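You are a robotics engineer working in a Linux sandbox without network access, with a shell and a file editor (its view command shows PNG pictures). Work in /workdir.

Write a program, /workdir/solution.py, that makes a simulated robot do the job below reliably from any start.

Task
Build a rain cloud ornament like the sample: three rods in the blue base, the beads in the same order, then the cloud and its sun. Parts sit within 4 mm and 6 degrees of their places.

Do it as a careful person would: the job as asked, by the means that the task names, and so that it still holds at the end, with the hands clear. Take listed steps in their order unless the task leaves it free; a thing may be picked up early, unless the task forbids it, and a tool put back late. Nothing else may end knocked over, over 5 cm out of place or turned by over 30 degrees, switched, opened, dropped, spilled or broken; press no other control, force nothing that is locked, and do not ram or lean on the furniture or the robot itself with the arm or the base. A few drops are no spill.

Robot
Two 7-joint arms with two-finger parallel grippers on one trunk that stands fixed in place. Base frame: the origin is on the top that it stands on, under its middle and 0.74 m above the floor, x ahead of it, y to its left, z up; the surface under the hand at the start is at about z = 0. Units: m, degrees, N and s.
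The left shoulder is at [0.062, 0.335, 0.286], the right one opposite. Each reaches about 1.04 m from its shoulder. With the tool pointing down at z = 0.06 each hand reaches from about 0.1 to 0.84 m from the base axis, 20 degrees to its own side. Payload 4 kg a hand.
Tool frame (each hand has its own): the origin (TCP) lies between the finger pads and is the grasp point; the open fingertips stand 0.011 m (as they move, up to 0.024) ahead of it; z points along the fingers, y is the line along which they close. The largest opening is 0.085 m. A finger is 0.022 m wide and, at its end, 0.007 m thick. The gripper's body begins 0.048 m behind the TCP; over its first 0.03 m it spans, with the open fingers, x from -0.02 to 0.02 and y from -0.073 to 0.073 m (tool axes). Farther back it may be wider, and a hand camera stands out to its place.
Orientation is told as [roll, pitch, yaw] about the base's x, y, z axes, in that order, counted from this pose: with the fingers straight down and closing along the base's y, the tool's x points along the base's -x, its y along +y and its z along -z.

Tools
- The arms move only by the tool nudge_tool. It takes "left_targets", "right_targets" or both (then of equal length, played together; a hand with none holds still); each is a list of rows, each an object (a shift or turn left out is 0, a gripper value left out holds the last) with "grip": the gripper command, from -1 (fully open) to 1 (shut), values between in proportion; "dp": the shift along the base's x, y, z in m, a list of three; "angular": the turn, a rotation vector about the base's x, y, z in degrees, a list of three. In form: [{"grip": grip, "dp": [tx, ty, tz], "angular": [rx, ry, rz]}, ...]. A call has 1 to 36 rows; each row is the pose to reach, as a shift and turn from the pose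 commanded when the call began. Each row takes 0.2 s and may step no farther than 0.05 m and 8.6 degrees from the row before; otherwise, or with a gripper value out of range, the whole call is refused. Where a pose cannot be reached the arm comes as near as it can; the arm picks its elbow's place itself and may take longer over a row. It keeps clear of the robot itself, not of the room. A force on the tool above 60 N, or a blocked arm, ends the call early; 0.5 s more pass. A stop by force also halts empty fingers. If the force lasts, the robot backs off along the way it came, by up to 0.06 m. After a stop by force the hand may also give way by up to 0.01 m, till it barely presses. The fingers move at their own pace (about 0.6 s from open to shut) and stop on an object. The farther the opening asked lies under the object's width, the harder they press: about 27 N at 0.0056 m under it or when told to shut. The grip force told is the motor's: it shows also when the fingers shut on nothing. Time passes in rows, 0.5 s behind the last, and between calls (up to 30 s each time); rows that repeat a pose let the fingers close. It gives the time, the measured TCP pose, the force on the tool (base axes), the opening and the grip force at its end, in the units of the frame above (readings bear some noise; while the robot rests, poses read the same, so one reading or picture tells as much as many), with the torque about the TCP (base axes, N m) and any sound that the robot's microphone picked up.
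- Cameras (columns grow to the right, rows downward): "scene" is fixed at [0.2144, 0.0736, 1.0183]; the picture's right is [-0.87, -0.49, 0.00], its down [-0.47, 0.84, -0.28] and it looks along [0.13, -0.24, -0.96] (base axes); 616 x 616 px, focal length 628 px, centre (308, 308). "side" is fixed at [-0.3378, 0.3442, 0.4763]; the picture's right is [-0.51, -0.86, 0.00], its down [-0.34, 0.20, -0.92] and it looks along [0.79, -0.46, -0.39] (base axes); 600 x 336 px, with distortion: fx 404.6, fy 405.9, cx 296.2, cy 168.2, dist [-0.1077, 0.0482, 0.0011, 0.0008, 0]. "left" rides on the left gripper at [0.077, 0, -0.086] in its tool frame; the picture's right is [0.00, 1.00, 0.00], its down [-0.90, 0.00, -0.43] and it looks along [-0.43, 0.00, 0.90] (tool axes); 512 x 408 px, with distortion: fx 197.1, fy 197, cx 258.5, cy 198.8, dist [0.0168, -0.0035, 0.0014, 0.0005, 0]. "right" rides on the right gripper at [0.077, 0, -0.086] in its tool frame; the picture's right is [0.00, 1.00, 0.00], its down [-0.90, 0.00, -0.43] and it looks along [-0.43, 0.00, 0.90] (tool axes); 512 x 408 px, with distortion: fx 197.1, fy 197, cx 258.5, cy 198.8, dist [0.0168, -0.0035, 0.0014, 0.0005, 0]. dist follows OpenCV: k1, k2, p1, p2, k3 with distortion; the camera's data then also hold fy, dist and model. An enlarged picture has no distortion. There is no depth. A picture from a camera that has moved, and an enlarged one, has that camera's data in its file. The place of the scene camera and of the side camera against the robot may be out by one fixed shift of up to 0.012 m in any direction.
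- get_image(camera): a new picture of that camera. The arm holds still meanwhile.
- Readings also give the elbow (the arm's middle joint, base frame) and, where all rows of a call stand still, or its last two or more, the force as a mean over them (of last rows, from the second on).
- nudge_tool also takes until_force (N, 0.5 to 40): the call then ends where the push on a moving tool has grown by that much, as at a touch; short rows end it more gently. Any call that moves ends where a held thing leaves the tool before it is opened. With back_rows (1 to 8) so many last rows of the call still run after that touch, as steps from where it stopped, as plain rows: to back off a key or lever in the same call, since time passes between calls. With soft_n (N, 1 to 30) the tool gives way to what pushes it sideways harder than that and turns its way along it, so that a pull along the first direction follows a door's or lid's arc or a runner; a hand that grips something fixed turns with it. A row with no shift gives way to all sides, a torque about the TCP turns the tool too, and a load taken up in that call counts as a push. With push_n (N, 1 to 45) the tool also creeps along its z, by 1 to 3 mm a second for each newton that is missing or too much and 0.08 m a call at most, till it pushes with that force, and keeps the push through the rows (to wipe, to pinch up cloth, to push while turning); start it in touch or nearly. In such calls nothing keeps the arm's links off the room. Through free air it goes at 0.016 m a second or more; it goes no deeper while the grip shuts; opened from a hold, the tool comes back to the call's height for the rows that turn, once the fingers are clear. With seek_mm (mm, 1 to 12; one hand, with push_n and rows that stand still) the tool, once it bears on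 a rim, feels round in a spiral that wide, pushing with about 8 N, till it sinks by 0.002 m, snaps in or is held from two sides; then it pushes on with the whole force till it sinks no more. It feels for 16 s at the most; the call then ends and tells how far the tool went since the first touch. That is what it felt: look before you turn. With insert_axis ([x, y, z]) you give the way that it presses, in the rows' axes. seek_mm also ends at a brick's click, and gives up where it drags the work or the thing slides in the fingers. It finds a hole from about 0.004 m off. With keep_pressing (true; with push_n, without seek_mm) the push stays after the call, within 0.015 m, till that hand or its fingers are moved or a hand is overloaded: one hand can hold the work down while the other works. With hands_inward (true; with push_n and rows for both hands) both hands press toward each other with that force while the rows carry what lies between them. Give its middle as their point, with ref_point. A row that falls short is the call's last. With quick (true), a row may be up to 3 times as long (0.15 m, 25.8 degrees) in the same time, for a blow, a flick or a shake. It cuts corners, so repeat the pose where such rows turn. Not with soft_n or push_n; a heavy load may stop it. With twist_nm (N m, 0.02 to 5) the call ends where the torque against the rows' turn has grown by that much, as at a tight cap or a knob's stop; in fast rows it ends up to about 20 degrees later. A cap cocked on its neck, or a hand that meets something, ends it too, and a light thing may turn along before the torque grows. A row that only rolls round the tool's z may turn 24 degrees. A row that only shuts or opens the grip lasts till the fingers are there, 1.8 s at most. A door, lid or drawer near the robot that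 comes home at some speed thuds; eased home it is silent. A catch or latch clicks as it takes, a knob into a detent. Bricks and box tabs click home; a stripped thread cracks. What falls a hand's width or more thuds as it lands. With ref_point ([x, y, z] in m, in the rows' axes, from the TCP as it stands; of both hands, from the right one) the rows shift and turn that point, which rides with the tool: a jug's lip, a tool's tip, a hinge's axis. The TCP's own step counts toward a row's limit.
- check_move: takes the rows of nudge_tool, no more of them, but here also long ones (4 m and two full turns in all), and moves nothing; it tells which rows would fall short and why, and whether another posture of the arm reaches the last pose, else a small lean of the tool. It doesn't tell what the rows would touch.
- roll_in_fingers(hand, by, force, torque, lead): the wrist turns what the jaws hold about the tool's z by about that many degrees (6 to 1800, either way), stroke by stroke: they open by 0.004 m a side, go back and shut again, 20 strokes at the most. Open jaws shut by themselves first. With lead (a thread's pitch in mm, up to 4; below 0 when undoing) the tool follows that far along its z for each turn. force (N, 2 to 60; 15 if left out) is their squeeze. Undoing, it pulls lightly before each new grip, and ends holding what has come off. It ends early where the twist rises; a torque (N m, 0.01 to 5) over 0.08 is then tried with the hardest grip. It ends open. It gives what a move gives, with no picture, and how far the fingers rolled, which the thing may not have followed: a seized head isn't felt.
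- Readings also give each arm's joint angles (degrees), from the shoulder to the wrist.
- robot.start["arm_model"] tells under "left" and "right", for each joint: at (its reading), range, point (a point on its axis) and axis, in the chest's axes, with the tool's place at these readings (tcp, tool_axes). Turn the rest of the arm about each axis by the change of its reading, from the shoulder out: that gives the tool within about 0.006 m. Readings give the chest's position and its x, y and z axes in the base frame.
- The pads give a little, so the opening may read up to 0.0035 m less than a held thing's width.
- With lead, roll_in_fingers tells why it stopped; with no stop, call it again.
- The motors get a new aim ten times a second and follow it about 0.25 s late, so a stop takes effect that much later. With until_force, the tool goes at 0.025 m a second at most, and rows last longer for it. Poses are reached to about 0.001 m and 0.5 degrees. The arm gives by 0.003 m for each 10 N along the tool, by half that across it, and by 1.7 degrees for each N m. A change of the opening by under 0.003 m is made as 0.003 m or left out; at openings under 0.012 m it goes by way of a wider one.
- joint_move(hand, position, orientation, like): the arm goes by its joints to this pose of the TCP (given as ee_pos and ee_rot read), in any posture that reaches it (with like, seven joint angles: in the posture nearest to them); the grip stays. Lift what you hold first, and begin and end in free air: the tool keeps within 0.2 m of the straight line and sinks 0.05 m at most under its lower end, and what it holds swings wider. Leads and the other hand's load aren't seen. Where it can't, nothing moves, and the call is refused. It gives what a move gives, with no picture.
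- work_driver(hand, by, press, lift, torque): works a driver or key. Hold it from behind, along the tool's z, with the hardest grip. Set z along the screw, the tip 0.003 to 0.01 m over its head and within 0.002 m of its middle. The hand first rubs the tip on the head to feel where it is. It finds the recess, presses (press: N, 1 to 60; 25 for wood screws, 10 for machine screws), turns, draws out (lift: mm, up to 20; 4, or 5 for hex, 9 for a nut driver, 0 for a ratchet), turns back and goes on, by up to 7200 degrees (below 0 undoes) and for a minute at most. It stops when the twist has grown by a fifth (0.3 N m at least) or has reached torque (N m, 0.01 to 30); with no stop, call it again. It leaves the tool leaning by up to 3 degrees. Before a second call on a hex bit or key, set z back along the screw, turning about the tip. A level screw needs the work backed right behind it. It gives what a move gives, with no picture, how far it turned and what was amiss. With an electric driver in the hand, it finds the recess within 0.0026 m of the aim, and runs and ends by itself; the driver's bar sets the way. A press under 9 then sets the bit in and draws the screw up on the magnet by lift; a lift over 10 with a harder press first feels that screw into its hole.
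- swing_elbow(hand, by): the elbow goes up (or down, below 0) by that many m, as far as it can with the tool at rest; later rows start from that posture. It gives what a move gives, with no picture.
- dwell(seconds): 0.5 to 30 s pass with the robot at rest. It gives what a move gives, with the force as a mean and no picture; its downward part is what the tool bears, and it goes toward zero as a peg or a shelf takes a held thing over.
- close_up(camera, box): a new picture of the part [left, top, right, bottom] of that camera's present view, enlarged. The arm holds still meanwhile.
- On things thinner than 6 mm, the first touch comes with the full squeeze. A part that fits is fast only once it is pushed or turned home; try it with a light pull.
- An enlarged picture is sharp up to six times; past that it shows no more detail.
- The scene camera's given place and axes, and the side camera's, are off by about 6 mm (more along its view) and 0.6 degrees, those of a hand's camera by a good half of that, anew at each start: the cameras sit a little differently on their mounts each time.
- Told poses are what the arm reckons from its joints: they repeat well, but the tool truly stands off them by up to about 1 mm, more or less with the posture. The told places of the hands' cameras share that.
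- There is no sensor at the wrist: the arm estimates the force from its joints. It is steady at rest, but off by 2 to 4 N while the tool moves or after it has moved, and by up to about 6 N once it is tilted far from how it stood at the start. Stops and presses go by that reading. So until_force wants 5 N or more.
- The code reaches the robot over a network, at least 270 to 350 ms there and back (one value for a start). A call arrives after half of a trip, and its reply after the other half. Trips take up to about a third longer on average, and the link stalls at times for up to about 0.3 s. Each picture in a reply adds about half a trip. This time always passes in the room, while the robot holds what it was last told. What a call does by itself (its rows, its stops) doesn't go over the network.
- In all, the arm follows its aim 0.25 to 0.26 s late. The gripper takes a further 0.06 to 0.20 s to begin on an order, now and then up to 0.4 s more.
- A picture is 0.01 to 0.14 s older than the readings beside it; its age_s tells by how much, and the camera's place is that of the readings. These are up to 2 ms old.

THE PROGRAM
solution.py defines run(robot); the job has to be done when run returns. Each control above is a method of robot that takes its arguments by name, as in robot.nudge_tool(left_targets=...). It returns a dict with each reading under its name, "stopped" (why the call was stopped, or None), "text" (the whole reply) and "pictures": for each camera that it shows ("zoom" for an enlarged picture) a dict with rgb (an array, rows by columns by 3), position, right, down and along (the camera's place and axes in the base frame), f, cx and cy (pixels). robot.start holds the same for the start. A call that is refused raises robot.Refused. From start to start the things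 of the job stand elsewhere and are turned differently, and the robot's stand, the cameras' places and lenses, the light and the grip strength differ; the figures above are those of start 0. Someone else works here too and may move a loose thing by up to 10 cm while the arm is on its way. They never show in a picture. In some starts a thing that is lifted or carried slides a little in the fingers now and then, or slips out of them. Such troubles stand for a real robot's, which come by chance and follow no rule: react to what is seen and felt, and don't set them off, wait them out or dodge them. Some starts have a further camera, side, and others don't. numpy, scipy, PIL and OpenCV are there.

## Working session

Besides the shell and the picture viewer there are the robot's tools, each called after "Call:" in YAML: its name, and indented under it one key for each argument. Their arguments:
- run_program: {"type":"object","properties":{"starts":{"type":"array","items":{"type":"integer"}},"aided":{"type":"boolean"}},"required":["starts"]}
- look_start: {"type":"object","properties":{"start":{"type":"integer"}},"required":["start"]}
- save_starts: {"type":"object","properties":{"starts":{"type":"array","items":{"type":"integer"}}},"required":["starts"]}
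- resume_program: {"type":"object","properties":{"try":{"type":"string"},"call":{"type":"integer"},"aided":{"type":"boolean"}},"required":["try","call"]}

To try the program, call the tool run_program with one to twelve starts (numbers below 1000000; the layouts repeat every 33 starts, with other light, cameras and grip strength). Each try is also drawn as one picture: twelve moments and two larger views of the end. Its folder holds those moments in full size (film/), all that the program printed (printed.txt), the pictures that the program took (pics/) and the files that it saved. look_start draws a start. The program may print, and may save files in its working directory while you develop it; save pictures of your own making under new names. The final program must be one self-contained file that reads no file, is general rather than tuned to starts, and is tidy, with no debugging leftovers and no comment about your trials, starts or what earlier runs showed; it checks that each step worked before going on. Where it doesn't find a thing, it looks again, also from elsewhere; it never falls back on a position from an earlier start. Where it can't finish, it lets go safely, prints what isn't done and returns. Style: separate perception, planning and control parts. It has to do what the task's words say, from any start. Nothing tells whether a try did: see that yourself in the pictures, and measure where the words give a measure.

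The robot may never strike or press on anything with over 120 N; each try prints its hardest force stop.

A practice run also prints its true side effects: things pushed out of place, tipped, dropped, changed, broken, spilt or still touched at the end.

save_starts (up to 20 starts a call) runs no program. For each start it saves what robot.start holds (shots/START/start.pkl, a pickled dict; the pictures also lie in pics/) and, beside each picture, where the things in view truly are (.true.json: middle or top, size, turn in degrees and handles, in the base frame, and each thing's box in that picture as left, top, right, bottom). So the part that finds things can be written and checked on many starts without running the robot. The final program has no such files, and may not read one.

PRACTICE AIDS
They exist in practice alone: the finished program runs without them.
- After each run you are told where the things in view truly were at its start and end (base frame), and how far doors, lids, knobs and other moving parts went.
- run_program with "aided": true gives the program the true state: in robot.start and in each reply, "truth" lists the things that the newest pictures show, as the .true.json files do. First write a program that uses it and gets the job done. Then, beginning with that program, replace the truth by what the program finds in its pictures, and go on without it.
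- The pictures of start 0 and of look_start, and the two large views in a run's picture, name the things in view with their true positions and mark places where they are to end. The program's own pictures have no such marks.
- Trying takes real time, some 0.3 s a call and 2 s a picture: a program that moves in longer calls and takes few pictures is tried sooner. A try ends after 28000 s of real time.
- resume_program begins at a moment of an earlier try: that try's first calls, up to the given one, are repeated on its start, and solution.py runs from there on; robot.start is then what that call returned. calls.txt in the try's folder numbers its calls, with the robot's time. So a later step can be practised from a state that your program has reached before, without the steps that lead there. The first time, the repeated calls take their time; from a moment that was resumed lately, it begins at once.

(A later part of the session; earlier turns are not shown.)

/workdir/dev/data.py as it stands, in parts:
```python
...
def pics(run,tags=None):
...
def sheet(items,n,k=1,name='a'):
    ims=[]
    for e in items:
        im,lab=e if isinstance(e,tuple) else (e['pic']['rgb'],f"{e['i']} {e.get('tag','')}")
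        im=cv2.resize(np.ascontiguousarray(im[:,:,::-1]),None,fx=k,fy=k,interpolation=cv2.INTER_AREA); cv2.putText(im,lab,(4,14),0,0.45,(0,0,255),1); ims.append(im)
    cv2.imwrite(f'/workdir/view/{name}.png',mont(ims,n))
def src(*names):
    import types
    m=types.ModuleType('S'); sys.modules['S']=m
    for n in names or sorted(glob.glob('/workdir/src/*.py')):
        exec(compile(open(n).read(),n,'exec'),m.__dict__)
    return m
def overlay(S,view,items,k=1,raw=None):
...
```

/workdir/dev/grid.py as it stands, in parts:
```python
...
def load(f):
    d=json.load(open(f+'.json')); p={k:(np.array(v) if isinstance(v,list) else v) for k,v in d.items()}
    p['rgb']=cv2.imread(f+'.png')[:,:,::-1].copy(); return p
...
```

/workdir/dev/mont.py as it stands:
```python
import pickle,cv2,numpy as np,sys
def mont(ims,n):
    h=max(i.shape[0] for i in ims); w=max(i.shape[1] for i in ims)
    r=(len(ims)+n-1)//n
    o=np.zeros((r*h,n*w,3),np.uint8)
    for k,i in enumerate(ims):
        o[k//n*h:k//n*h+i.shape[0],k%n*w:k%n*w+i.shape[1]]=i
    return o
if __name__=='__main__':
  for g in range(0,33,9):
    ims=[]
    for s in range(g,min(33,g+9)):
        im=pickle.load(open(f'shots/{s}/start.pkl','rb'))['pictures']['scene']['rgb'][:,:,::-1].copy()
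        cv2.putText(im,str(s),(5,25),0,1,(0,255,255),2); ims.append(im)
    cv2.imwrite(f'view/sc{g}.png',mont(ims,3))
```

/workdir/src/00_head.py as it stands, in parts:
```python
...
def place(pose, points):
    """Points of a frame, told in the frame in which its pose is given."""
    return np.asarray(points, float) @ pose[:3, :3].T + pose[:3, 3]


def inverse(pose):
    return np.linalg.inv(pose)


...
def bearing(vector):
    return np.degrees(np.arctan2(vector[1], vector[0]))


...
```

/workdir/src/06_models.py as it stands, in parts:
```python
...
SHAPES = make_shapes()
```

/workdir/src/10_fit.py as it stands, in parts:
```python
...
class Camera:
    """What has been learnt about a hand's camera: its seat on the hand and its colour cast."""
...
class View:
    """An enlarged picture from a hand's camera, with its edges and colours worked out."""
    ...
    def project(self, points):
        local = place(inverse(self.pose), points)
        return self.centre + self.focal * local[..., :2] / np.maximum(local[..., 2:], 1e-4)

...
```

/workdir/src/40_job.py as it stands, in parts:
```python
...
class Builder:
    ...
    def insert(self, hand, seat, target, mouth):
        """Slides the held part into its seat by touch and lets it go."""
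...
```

View /workdir/runs/008_start0/film.png

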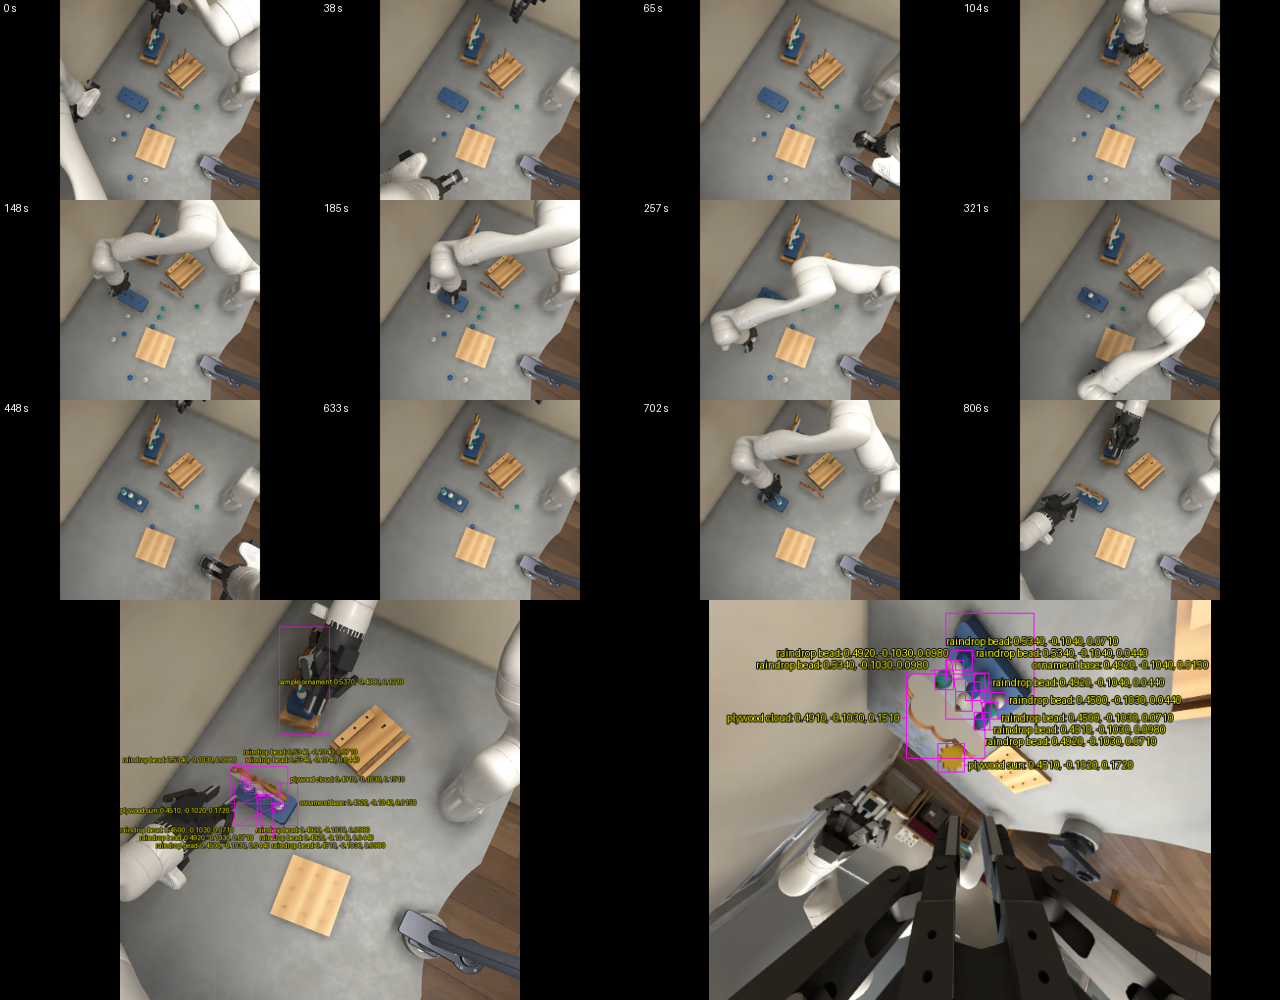

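```bash
cd /workdir && cut -c1-140 runs/008_start0/notes.txt | sed -n '151,400p' | grep -v "  bead \|scan "; echo; cut -c1-140 runs/008_start8/notes.txt | grep -v "  bead \|near\|mouth\|measure\|grip\|stopped" | head -70
```

```text
[359 t=637 cpu=30] measure base 0.76 190 [-1.6  0.7 -0.6] z 0.0 lean 0
[359 t=637 cpu=30] seated? white bead 0.56 76 [ 0.3 -1.2 -0.6] [-0.2  0.1  0.1]
[359 t=637 cpu=30] PLAN teal bead left 2.9 slant 12 open 0.041 [ 188.5 -230.4   12.1]
[363 t=645 cpu=31] measure teal bead 0.93 72 [0.2 0.  0.2] z -0.1 lean 1
[366 t=651 cpu=31] grip 0.0232 [ 0.3 -0.4 -0.2]
[370 t=656 cpu=31] measure base 0.69 138 [ 1.6 -0.9  1.4] z 1.5 lean 0
[371 t=656 cpu=31] mouth rod 0.88 38 [ 0.2  0.7 -0. ]
[372 t=656 cpu=31] held teal bead 0.81 70 [ 0.8  0.1 -1.1] [-1.2  0.2 -0.4] w 0.0232
[376 t=667 cpu=31] insert teal bead lift 30 depth 50.9 short 0.1 True
[379 t=670 cpu=31] seated? teal bead 0.68 68 [-0.6  0.2 -2.3] [-0.4 -0.2  0. ]
[379 t=670 cpu=31] PLAN blue bead right 4.9 slant 11 open 0.041 [337.8 -32.8  12.5]
[386 t=684 cpu=31]   near board 0.92 56 [ 1.5 -1.   0.2]
[387 t=684 cpu=32] measure blue bead 0.77 75 [-0.4 -0.4 -0.6] z -0.6 lean 1
[390 t=691 cpu=32] grip 0.0244 [-0.7 -0.5  0.4]
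[394 t=698 cpu=32] measure base 0.66 117 [ 0.1  0.1 -0.7] z 0.8 lean 0
[395 t=698 cpu=32] mouth rod 0.87 36 [ 0.9  0.6 -0. ]
[396 t=698 cpu=32] held blue bead 0.88 74 [-0.4  0.  -0.4] [ 1.1 -0.4  4.6] w 0.0244
[400 t=709 cpu=32] insert blue bead lift 0 depth 53.8 short 0.2 True
[403 t=711 cpu=32] seated? blue bead 0.65 75 [ 0.6 -0.2 -1.4] [ 0.1 -0.8 -0.1]
[403 t=711 cpu=32] PLAN cloud right 3.1 slant 12 open 0.031 [ 344.1 -239.2   16.7]
[408 t=719 cpu=32]   near holder 0.9 217 [-0.3  0.3 -0.6]
[409 t=719 cpu=32] measure cloud 0.85 146 [-1.5 -1.   0.1] z -1.1 lean 0
[412 t=726 cpu=32] grip 0.0148 [-0.2  0.2 -0.1]
[418 t=742 cpu=32] measure base 0.51 138 [-1.9  0.1 -0.1] z 0.7 lean 0
[419 t=742 cpu=32] mouth rod 0.5 38 [ 0.7  1.5  0.  -0.1  0.9 -0.   1.8  0.3 -0. ]
[419 t=742 cpu=32] mouth rod 0.6 36 [ 0.7  1.5  0.  -0.1  0.9 -0.   1.8  0.3 -0. ]
[419 t=742 cpu=32] mouth rod 0.88 39 [ 0.7  1.5  0.  -0.1  0.9 -0.   1.8  0.3 -0. ]
[420 t=742 cpu=33] held cloud 0.79 130 [ 0.2 -0.1 -1.2] [0.1 0.2 0.1] w 0.0144
[423 t=752 cpu=33] stopped nudge_tool stopped in row 11 (right hand): the force on the tool changed by as much as was asked; the commanded p
[423 t=752 cpu=33] insert cloud lift 0 depth 16.6 short -0.6 False
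[426 t=755 cpu=33] seated? cloud 0.83 146 [ 0.3  0.5 -0.8] [-0.4  0.5 -0.1]
[426 t=755 cpu=33] PLAN sun right 3.2 slant 0 open 0.022 [ 320.2 -425.4   50.6]
[430 t=763 cpu=33]   near holder 0.94 251 [-0.4  0.1  0.1]
[431 t=763 cpu=33] measure sun 0.79 133 [-0.4  0.2 -0.3] z 11.3 lean 0
[434 t=770 cpu=33] grip 0.006 [ 0.1 -0.6 -0.4]
[437 t=779 cpu=33] measure base 0.64 138 [1.5 0.3 0.2] z 0.9 lean 0
[438 t=779 cpu=33] mouth cloud 0.85 95 [ 0.1 -0.4 -0. ] [-0.1 -0.1 -0.2]
[439 t=779 cpu=33] held sun 0.77 117 [-0.3 -0.   0.6] [-0.3 -0.1  0.1] w 0.006
[442 t=788 cpu=33] stopped nudge_tool stopped in row 10 (right hand): the force on the tool changed by as much as was asked; the commanded p
[442 t=788 cpu=33] insert sun lift 0 depth 15.2 short -1.2 False
[445 t=791 cpu=33] seated? sun 0.88 108 [ 0.7  1.3 -0.7] [-0.4 -0.2 -0.4]
[448 t=799 cpu=33] measure base 0.69 190 [-1.7  0.2 -0.3] z 0.6 lean 0
[448 t=799 cpu=33] seated? rod 0.0 33 [0. 0. 0.] [0. 0. 0.]
[448 t=799 cpu=33] seated? rod 0.0 33 [0. 0. 0.] [0. 0. 0.]
[448 t=799 cpu=33] seated? rod 0.0 34 [0. 0. 0.] [0. 0. 0.]
[448 t=799 cpu=33] seated? teal bead 0.28 78 [ 0.2 -0.4 -0.5] [-0.7 -0.5  0.2]
[448 t=799 cpu=33] seated? blue bead 0.3 76 [ 0.4  0.7 -1.2] [-2.3  0.5 -0. ]
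[448 t=799 cpu=33] seated? white bead 0.61 76 [ 0.1 -1.4 -1.3] [-0.3  0.   0.1]
[448 t=799 cpu=33] seated? blue bead 0.34 77 [ 0.6 -0.2  0.3] [-0.  -0.2  0.2]
[448 t=799 cpu=33] seated? white bead 0.38 76 [ 0.2 -1.  -0.3] [ 0.3 -0.1  0.2]
[448 t=799 cpu=33] seated? teal bead 0.65 76 [ 0.8 -1.6 -1.3] [-0.2 -0.3  0.1]
[448 t=799 cpu=33] seated? white bead 0.34 77 [ 0.3  1.4 -0.8] [-0.1 -0.3 -0. ]
[448 t=799 cpu=33] seated? teal bead 0.42 77 [ 0.3 -1.6 -1.4] [-3.   0.6  0.1]
[448 t=799 cpu=33] seated? blue bead 0.65 76 [ 0.5 -1.8 -1.1] [-0.1 -0.2 -0.1]
[448 t=799 cpu=33] seated? cloud 0.7 216 [-0.1 -0.4 -0.5] [ 0.1  0.  -0.1]
[448 t=799 cpu=33] seated? sun 0.52 222 [ 0.4  0.  -1.4] [ 0.3 -0.2  0. ]
[450 t=803 cpu=33] measure base 0.67 190 [ 2.1 -1.8 -0.4] z 0.2 lean 0
[450 t=803 cpu=33] seated? rod 0.0 34 [0. 0. 0.] [0. 0. 0.]
[450 t=803 cpu=33] seated? rod 0.0 33 [0. 0. 0.] [0. 0. 0.]
[450 t=803 cpu=33] seated? rod 0.0 33 [0. 0. 0.] [0. 0. 0.]
[450 t=803 cpu=33] seated? teal bead 0.33 78 [ 0.4 -1.9 -0.9] [-0.5 -0.3 -0.3]
[450 t=803 cpu=33] seated? blue bead 0.39 78 [ 0.3  1.3 -1.1] [ 3.1 -0.2 -0. ]
[450 t=803 cpu=33] seated? blue bead 0.33 77 [ 0.2 -1.5 -1. ] [-0.4 -0.4  0.1]
[450 t=803 cpu=33] seated? white bead 0.33 77 [-0.   0.7 -0.3] [ 2.9 -1.   0. ]
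[450 t=803 cpu=33] seated? white bead 0.32 77 [0.1 0.7 0.3] [-0.4 -0.9  0. ]

[16 t=34 cpu=2]   large base 0.92 0.96 1.0
[17 t=34 cpu=3]   large board 0.56 0.52 0.43
[24 t=34 cpu=5] scan left missing ['sample', 'holder', 'board', 'cloud', 'sun', 'rod'] 9
[27 t=34 cpu=5]   large sample 0.59 0.65 0.56
[28 t=34 cpu=6]   large holder 0.84 0.73 1.0
[29 t=34 cpu=6]   large board 0.92 0.95 1.0
[30 t=34 cpu=7]   large cloud 0.75 0.9 1.0
[31 t=34 cpu=7]   in holder rod 0.88 38
[31 t=34 cpu=7]   in holder rod 0.88 38
[31 t=34 cpu=7]   in holder rod 0.88 38
[31 t=34 cpu=7]   in holder sun 0.52 204
[31 t=34 cpu=7] scan right missing ['sample'] 9
[34 t=55 cpu=8] scan left missing ['sample'] 9
[37 t=62 cpu=8] scan left missing ['sample'] 9
[40 t=68 cpu=9] scan right missing ['sample'] 9
[44 t=75 cpu=9]   large sample 0.65 0.68 1.0
[44 t=75 cpu=9] scan right missing [] 9
[46 t=82 cpu=10] sample 0.78 [['blue', 'white', 'teal'], ['teal', 'blue', 'white'], ['white', 'teal', 'blue']] -1 True
[48 t=88 cpu=10] base side -1 -93.39887961702628
[48 t=88 cpu=10] PLAN rod left 1.3 slant 0 open 0.022 [ 345.1 -289.3   76.9]
[61 t=118 cpu=10] held rod 0.79 101 [-0.6 -0.1  3.3] [0.1 1.5 0. ] w 0.0056
[65 t=127 cpu=10] insert rod lift 0 depth 23.9 short 0.1 False
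[68 t=131 cpu=10] seated? rod 0.87 36 [0.  0.2 0.1] [-0.3 -0.1 -0. ]
[68 t=131 cpu=10] PLAN rod left 1.9 slant 10 open 0.022 [ 348.3 -334.2   77. ]
[80 t=151 cpu=10] held rod 0.78 98 [-2.1 -0.1  4.8] [0.1 1.1 0. ] w 0.0056
[84 t=161 cpu=11] insert rod lift 0 depth 23.1 short 0.9 False
[87 t=164 cpu=11] seated? rod 0.88 39 [-0.4 -0.3  0.4] [ 0.1 -0.1 -0. ]
[87 t=164 cpu=11] PLAN rod right 1.4 slant 0 open 0.022 [ 351.6 -379.1   77. ]
[100 t=187 cpu=11] held rod 0.75 103 [-2.2  0.   5. ] [-0.1  2.  -0. ] w 0.0056
[104 t=197 cpu=11] insert rod lift 0 depth 24.7 short -0.7 False
[107 t=200 cpu=11] seated? rod 0.68 34 [-0.3 -0.8 -0.3] [-0.3  0.3  0.1]
[107 t=200 cpu=12] PLAN teal bead right 3.7 slant 0 open 0.041 [421.   98.9  12.4]
[122 t=222 cpu=12] held teal bead 0.81 73 [-0.4 -0.1 -0.4] [ 0.3 -0.   0.1] w 0.0248
[126 t=233 cpu=12] insert teal bead lift 48 depth 59.3 short 0.7 True
[129 t=236 cpu=12] seated? teal bead 0.62 72 [ 0.3  0.1 -0.3] [ 0.6 -0.6 -0. ]
[129 t=236 cpu=13] PLAN blue bead left 2.7 slant 0 open 0.041 [ 226.9 -175.8   12.4]
[145 t=263 cpu=13] held blue bead 0.86 68 [-0.3 -0.   0. ] [ 0.1 -0.  -1.7] w 0.0231
[149 t=274 cpu=13] insert blue bead lift 30 depth 51.0 short -0.0 True
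[152 t=277 cpu=13] seated? blue bead 0.65 77 [-1.6  0.2 -0.5] [-0.6 -0.8  0. ]
[152 t=277 cpu=14] PLAN white bead left 1.3 slant 0 open 0.041 [415.8 -14.5  12.6]
[167 t=297 cpu=14] held white bead 0.81 73 [-0.6  0.1  0. ] [-1.   0.3  1.5] w 0.0248
[171 t=308 cpu=14] insert white bead lift 0 depth 53.9 short 0.1 True
[174 t=311 cpu=14] seated? white bead 0.67 73 [-0.5 -0.3 -0. ] [-0.2 -0.8 -0. ]
[174 t=311 cpu=15] PLAN blue bead left 3.6 slant 0 open 0.041 [ 199.  -114.5   12.5]
[189 t=331 cpu=16] held blue bead 0.82 73 [-0.5 -0.2 -0. ] [1.1 0.5 3.6] w 0.0244
[193 t=342 cpu=16] insert blue bead lift 48 depth 59.5 short 0.5 True
[196 t=346 cpu=16] seated? blue bead 0.64 72 [-0.4  0.4 -0.1] [-0.5 -0.6 -0. ]
[196 t=346 cpu=16] PLAN white bead left 2.8 slant 0 open 0.041 [401.7 177.2  12.4]
[211 t=367 cpu=17] held white bead 0.86 73 [-0.4 -0.1  0.2] [0.6 0.1 1.9] w 0.0248
[215 t=378 cpu=17] insert white bead lift 30 depth 50.9 short 0.1 True
[218 t=380 cpu=17] seated? white bead 0.58 78 [ 0.   0.  -0.2] [-0.3 -0.5  0. ]
[218 t=380 cpu=17] PLAN teal bead left 4.0 slant 24 open 0.041 [345.9 141.8  12.5]
[234 t=405 cpu=18] held teal bead 0.84 68 [-2.3  0.3  2. ] [-1.3 -0.7  1.5] w 0.0231
[238 t=416 cpu=18] insert teal bead lift 0 depth 54.3 short -0.3 True
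[241 t=418 cpu=18] seated? teal bead 0.62 74 [-0.5  0.1 -0.4] [ 0.1 -0.6 -0.1]
[241 t=418 cpu=18] PLAN white bead left 4.9 slant 12 open 0.041 [308.2 274.2  12.4]
[256 t=442 cpu=19] held white bead 0.85 75 [-1.  -0.   0.3] [ 1.1 -0.   2.7] w 0.0244
[260 t=453 cpu=19] insert white bead lift 48 depth 60.2 short -0.2 True
[263 t=456 cpu=19] seated? white bead 0.64 74 [-0.2 -0.2 -0.4] [-0.5 -0.4  0. ]
[263 t=456 cpu=19] SETBACK the teal bead is out of the hands' reach
[264 t=459 cpu=20] SETBACK the teal bead is out of the hands' reach
[264 t=459 cpu=20] SETBACK the teal bead is out of the hands' reach
[264 t=459 cpu=20] SETBACK the teal bead is out of the hands' reach
[264 t=459 cpu=21] SETBACK the teal bead is out of the hands' reach
[264 t=459 cpu=21] SETBACK the teal bead is out of the hands' reach
[264 t=459 cpu=22] SETBACK the teal bead is out of the hands' reach
[264 t=459 cpu=22] SETBACK the teal bead is out of the hands' reach
```

```bash
cd /workdir && cat dev/lay.py dev/mock.py && cat >> dev/data.py <<'E'
def calls(run): return pickle.load(open(f'/workdir/runs/{run}/calls.pkl','rb'))
def views(S,run,idx=None):
    c=calls(run); out=[]
    for e in pics(run,idx):
        if 'mount' in e:
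            e['view']=S.View(e['pic'],S.Camera(e['mount'],e['cast']),e['opening'],e['tcp']); e['fits']=[n['fit'] for n in c[e['i']]['notes'] if 'fit' in n]; out.append(e)
    return out
def show(S,run,idx,n=3,k=0.8,name='a',plain=False):
    sheet([(overlay(S,e['view'],[] if plain else [(S.SHAPES[a],b) for a,b in e['fits']],1,e['pic']['rgb']),str(e['i'])) for e in views(S,run,idx)],n,k,name)
E
python - <<'E'
import sys; sys.path.insert(0,'dev')
from data import *
S=src(); S.note=lambda *a,**k:None
show(S,'008_start0',[58,129,257,359,418,448],3)
c=calls('008_start8')
th=[n['things'] for x in c for n in x['notes'] if 'things' in n][-1]
for t in th: print(t[0],t[2],t[1][:3,3]*1000,round(S.bearing(t[1][:3,0])))
b=[t for t in th if t[0]=='board'][0][1]
for t in th:
    if t[0]=='bead': print(t[2],S.place(S.inverse(b),t[1][:3,3])*1000)
E
```

```text
import json,glob,pickle,numpy as np
K={'ornament base':'base','raindrop bead':'bead','brass rod':'rod','plywood cloud':'cloud','plywood sun':'sun','sample ornament':'sample','rod holder':'holder','bead board':'board'}
def layout(n):
    out=[]
    for f in glob.glob(f'/workdir/shots/{n}/pics/*.true.json'):
        for t in json.load(open(f))['things']:
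            if not any(o['name']==t['name'] and o['centre']==t['centre'] for o in out): out.append(t)
    return out
def start(n): return pickle.load(open(f'/workdir/shots/{n}/start.pkl','rb'))
if __name__=='__main__':
    from collections import Counter
    for n in range(33):
        L=layout(n); s=start(n); c=Counter(K[t['name']] for t in L)
        b=[t for t in L if t['name']=='ornament base']
        print(n,len(L),{k:c[k] for k,v in dict(base=1,bead=9,rod=3,cloud=1,sun=1,sample=1,holder=1,board=1).items() if c[k]!=v},
          'r',[round(float(np.hypot(s[h+'_ee_pos'][0]-s['arm_model'][h]['point'][0][0],s[h+'_ee_pos'][1]-s['arm_model'][h]['point'][0][1])),2) for h in('left','right')],
          np.round(s['left_ee_pos'],2),np.round(s['right_ee_pos'],2),b and (b[0]['centre'][:2],b[0]['yaw']))
import sys,os,numpy as np,importlib.util
sys.path.insert(0,'/workdir/dev'); import lay
spec=importlib.util.spec_from_file_location('S','/workdir/solution.py'); S=importlib.util.module_from_spec(spec); sys.modules['S']=S; spec.loader.exec_module(S)
from scipy.spatial.transform import Rotation
class Mock:
    class Refused(Exception): pass
    def __init__(s,n):
        s.start=lay.start(n); s.start['truth']=lay.layout(n); s.start.setdefault('stopped',None); s.st={k:v for k,v in s.start.items() if k!='pictures'}
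    def joint_move(s,hand,position,orientation,like):
        s.st.update({hand+'_ee_pos':position,hand+'_ee_rot':orientation,hand+'_joint angles':like}); return dict(s.st)
    def nudge_tool(s,**a):
        for h in('left','right'):
            r=a.get(h+'_targets')
            if r:
                s.st[h+'_ee_pos']=np.add(s.st[h+'_ee_pos'],r[-1]['dp']); s.st[h+'_ee_rot']=(Rotation.from_rotvec(r[-1]['angular'],degrees=True)*Rotation.from_euler('xyz',s.st[h+'_ee_rot'],degrees=True)).as_euler('xyz',degrees=True)
                if 'grip' in r[0]: s.st[h+'_grip_width']=(1-r[0]['grip'])/2*.085 if r[0]['grip']<1 else s.st[h+'_grip_width']-0.008
        return dict(s.st)
    def close_up(s,**a): return dict(s.st)
    get_image=dwell=close_up
os.makedirs('/tmp/m',exist_ok=True); os.chdir('/tmp/m')
for n in sys.argv[1:]:
    open('notes.txt','w'); S.run(Mock(int(n))); os.system("grep -E 'plan|no look' notes.txt")
base  [312.64 -85.18   1.83] -93
bead white [403.16 174.09  -0.24] 0
bead teal [252.47 159.95   0.44] 0
bead teal [421.04  98.96  -0.06] 0
bead teal [347.3  138.99  -0.05] 0
bead white [415.71 -14.43   0.08] 0
bead white [308.25 274.17  -0.09] 0
bead blue [219.29 -61.24  -0.05] 0
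bead blue [ 199.08 -114.5    -0.03] 0
bead blue [ 227.01 -175.77   -0.11] 0
holder  [ 299.07 -347.78    1.03] -86
board  [254.25 137.53   0.73] -166
cloud  [ 464.66 -122.84   -1.4 ] 34
rod  [ 344.99 -289.32   10.95] -86
rod  [ 348.23 -334.21   10.95] -86
rod  [ 351.47 -379.09   10.96] -86
sun  [ 308.03 -402.28   11.03] -86
sample  [ 550.77 -356.47   -0.91] -69
white [-153.33   -0.75   -0.75]
teal [ -3.51 -22.22  -0.24]
teal [-153.16   76.47   -0.75]
teal [-90.82  20.32  -0.7 ]
white [-121.49  185.48   -0.9 ]
white [ -84.43 -120.24   -0.42]
blue [ 80.43 185.11  -1.33]
blue [112.52 232.17  -1.46]
blue [ 99.68 298.27  -1.67]
```

View /workdir/view/a.png

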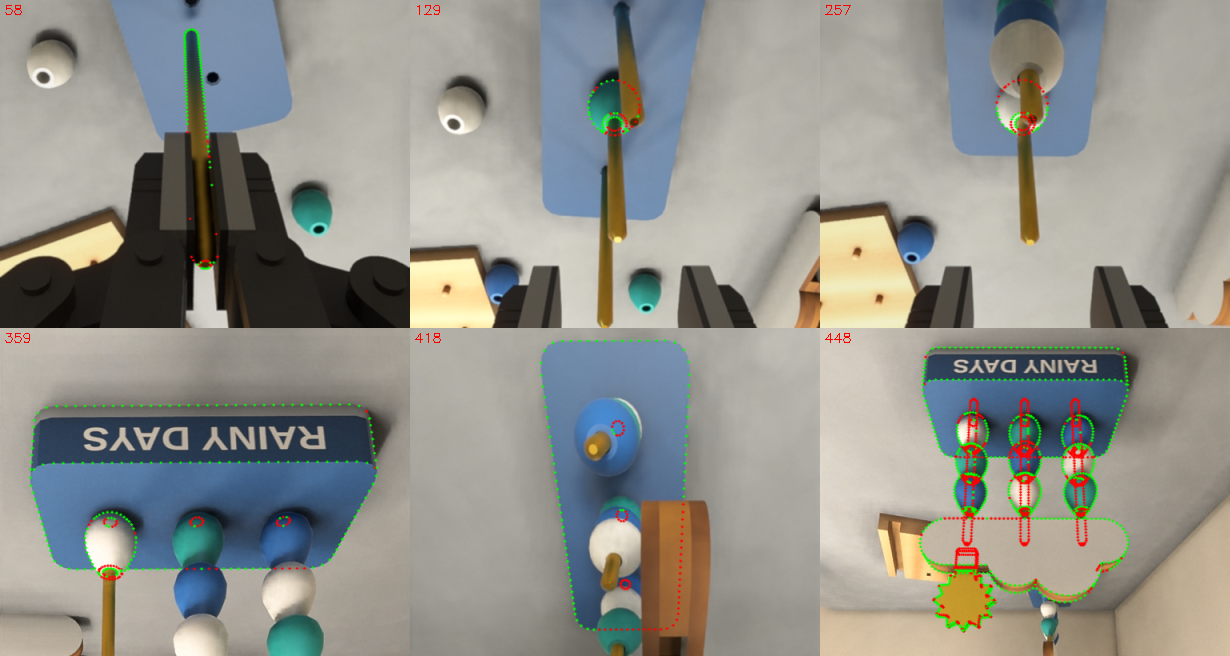

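```bash
cd /workdir && python - <<'E'
import sys; sys.path.insert(0,'dev')
from data import *
S=src(); S.note=lambda *a,**k:None
ims=[]
for r,idx in (('008_start0',[58,78]),('008_start8',[61,80])):
  for e in views(S,r,idx):
    v=e['view']; v.fingers=v.fingers[:0]; pose=v.tool@e['prior']
    im=overlay(S,v,[(S.SHAPES['rod'],pose)],4,e['pic']['rgb']); raw=cv2.resize(e['pic']['rgb'],None,fx=4,fy=4,interpolation=cv2.INTER_CUBIC)
    for z in (0.004,0.127):
        x,y=(v.project(S.place(pose,(0,0,z)))*4).astype(int)
        for q in (raw,im): ims.append((q[max(y-100,0):max(y-100,0)+200,x-75:x+75],str(e['i'])))
sheet(ims,8)
E
```

```text
(no output)
```

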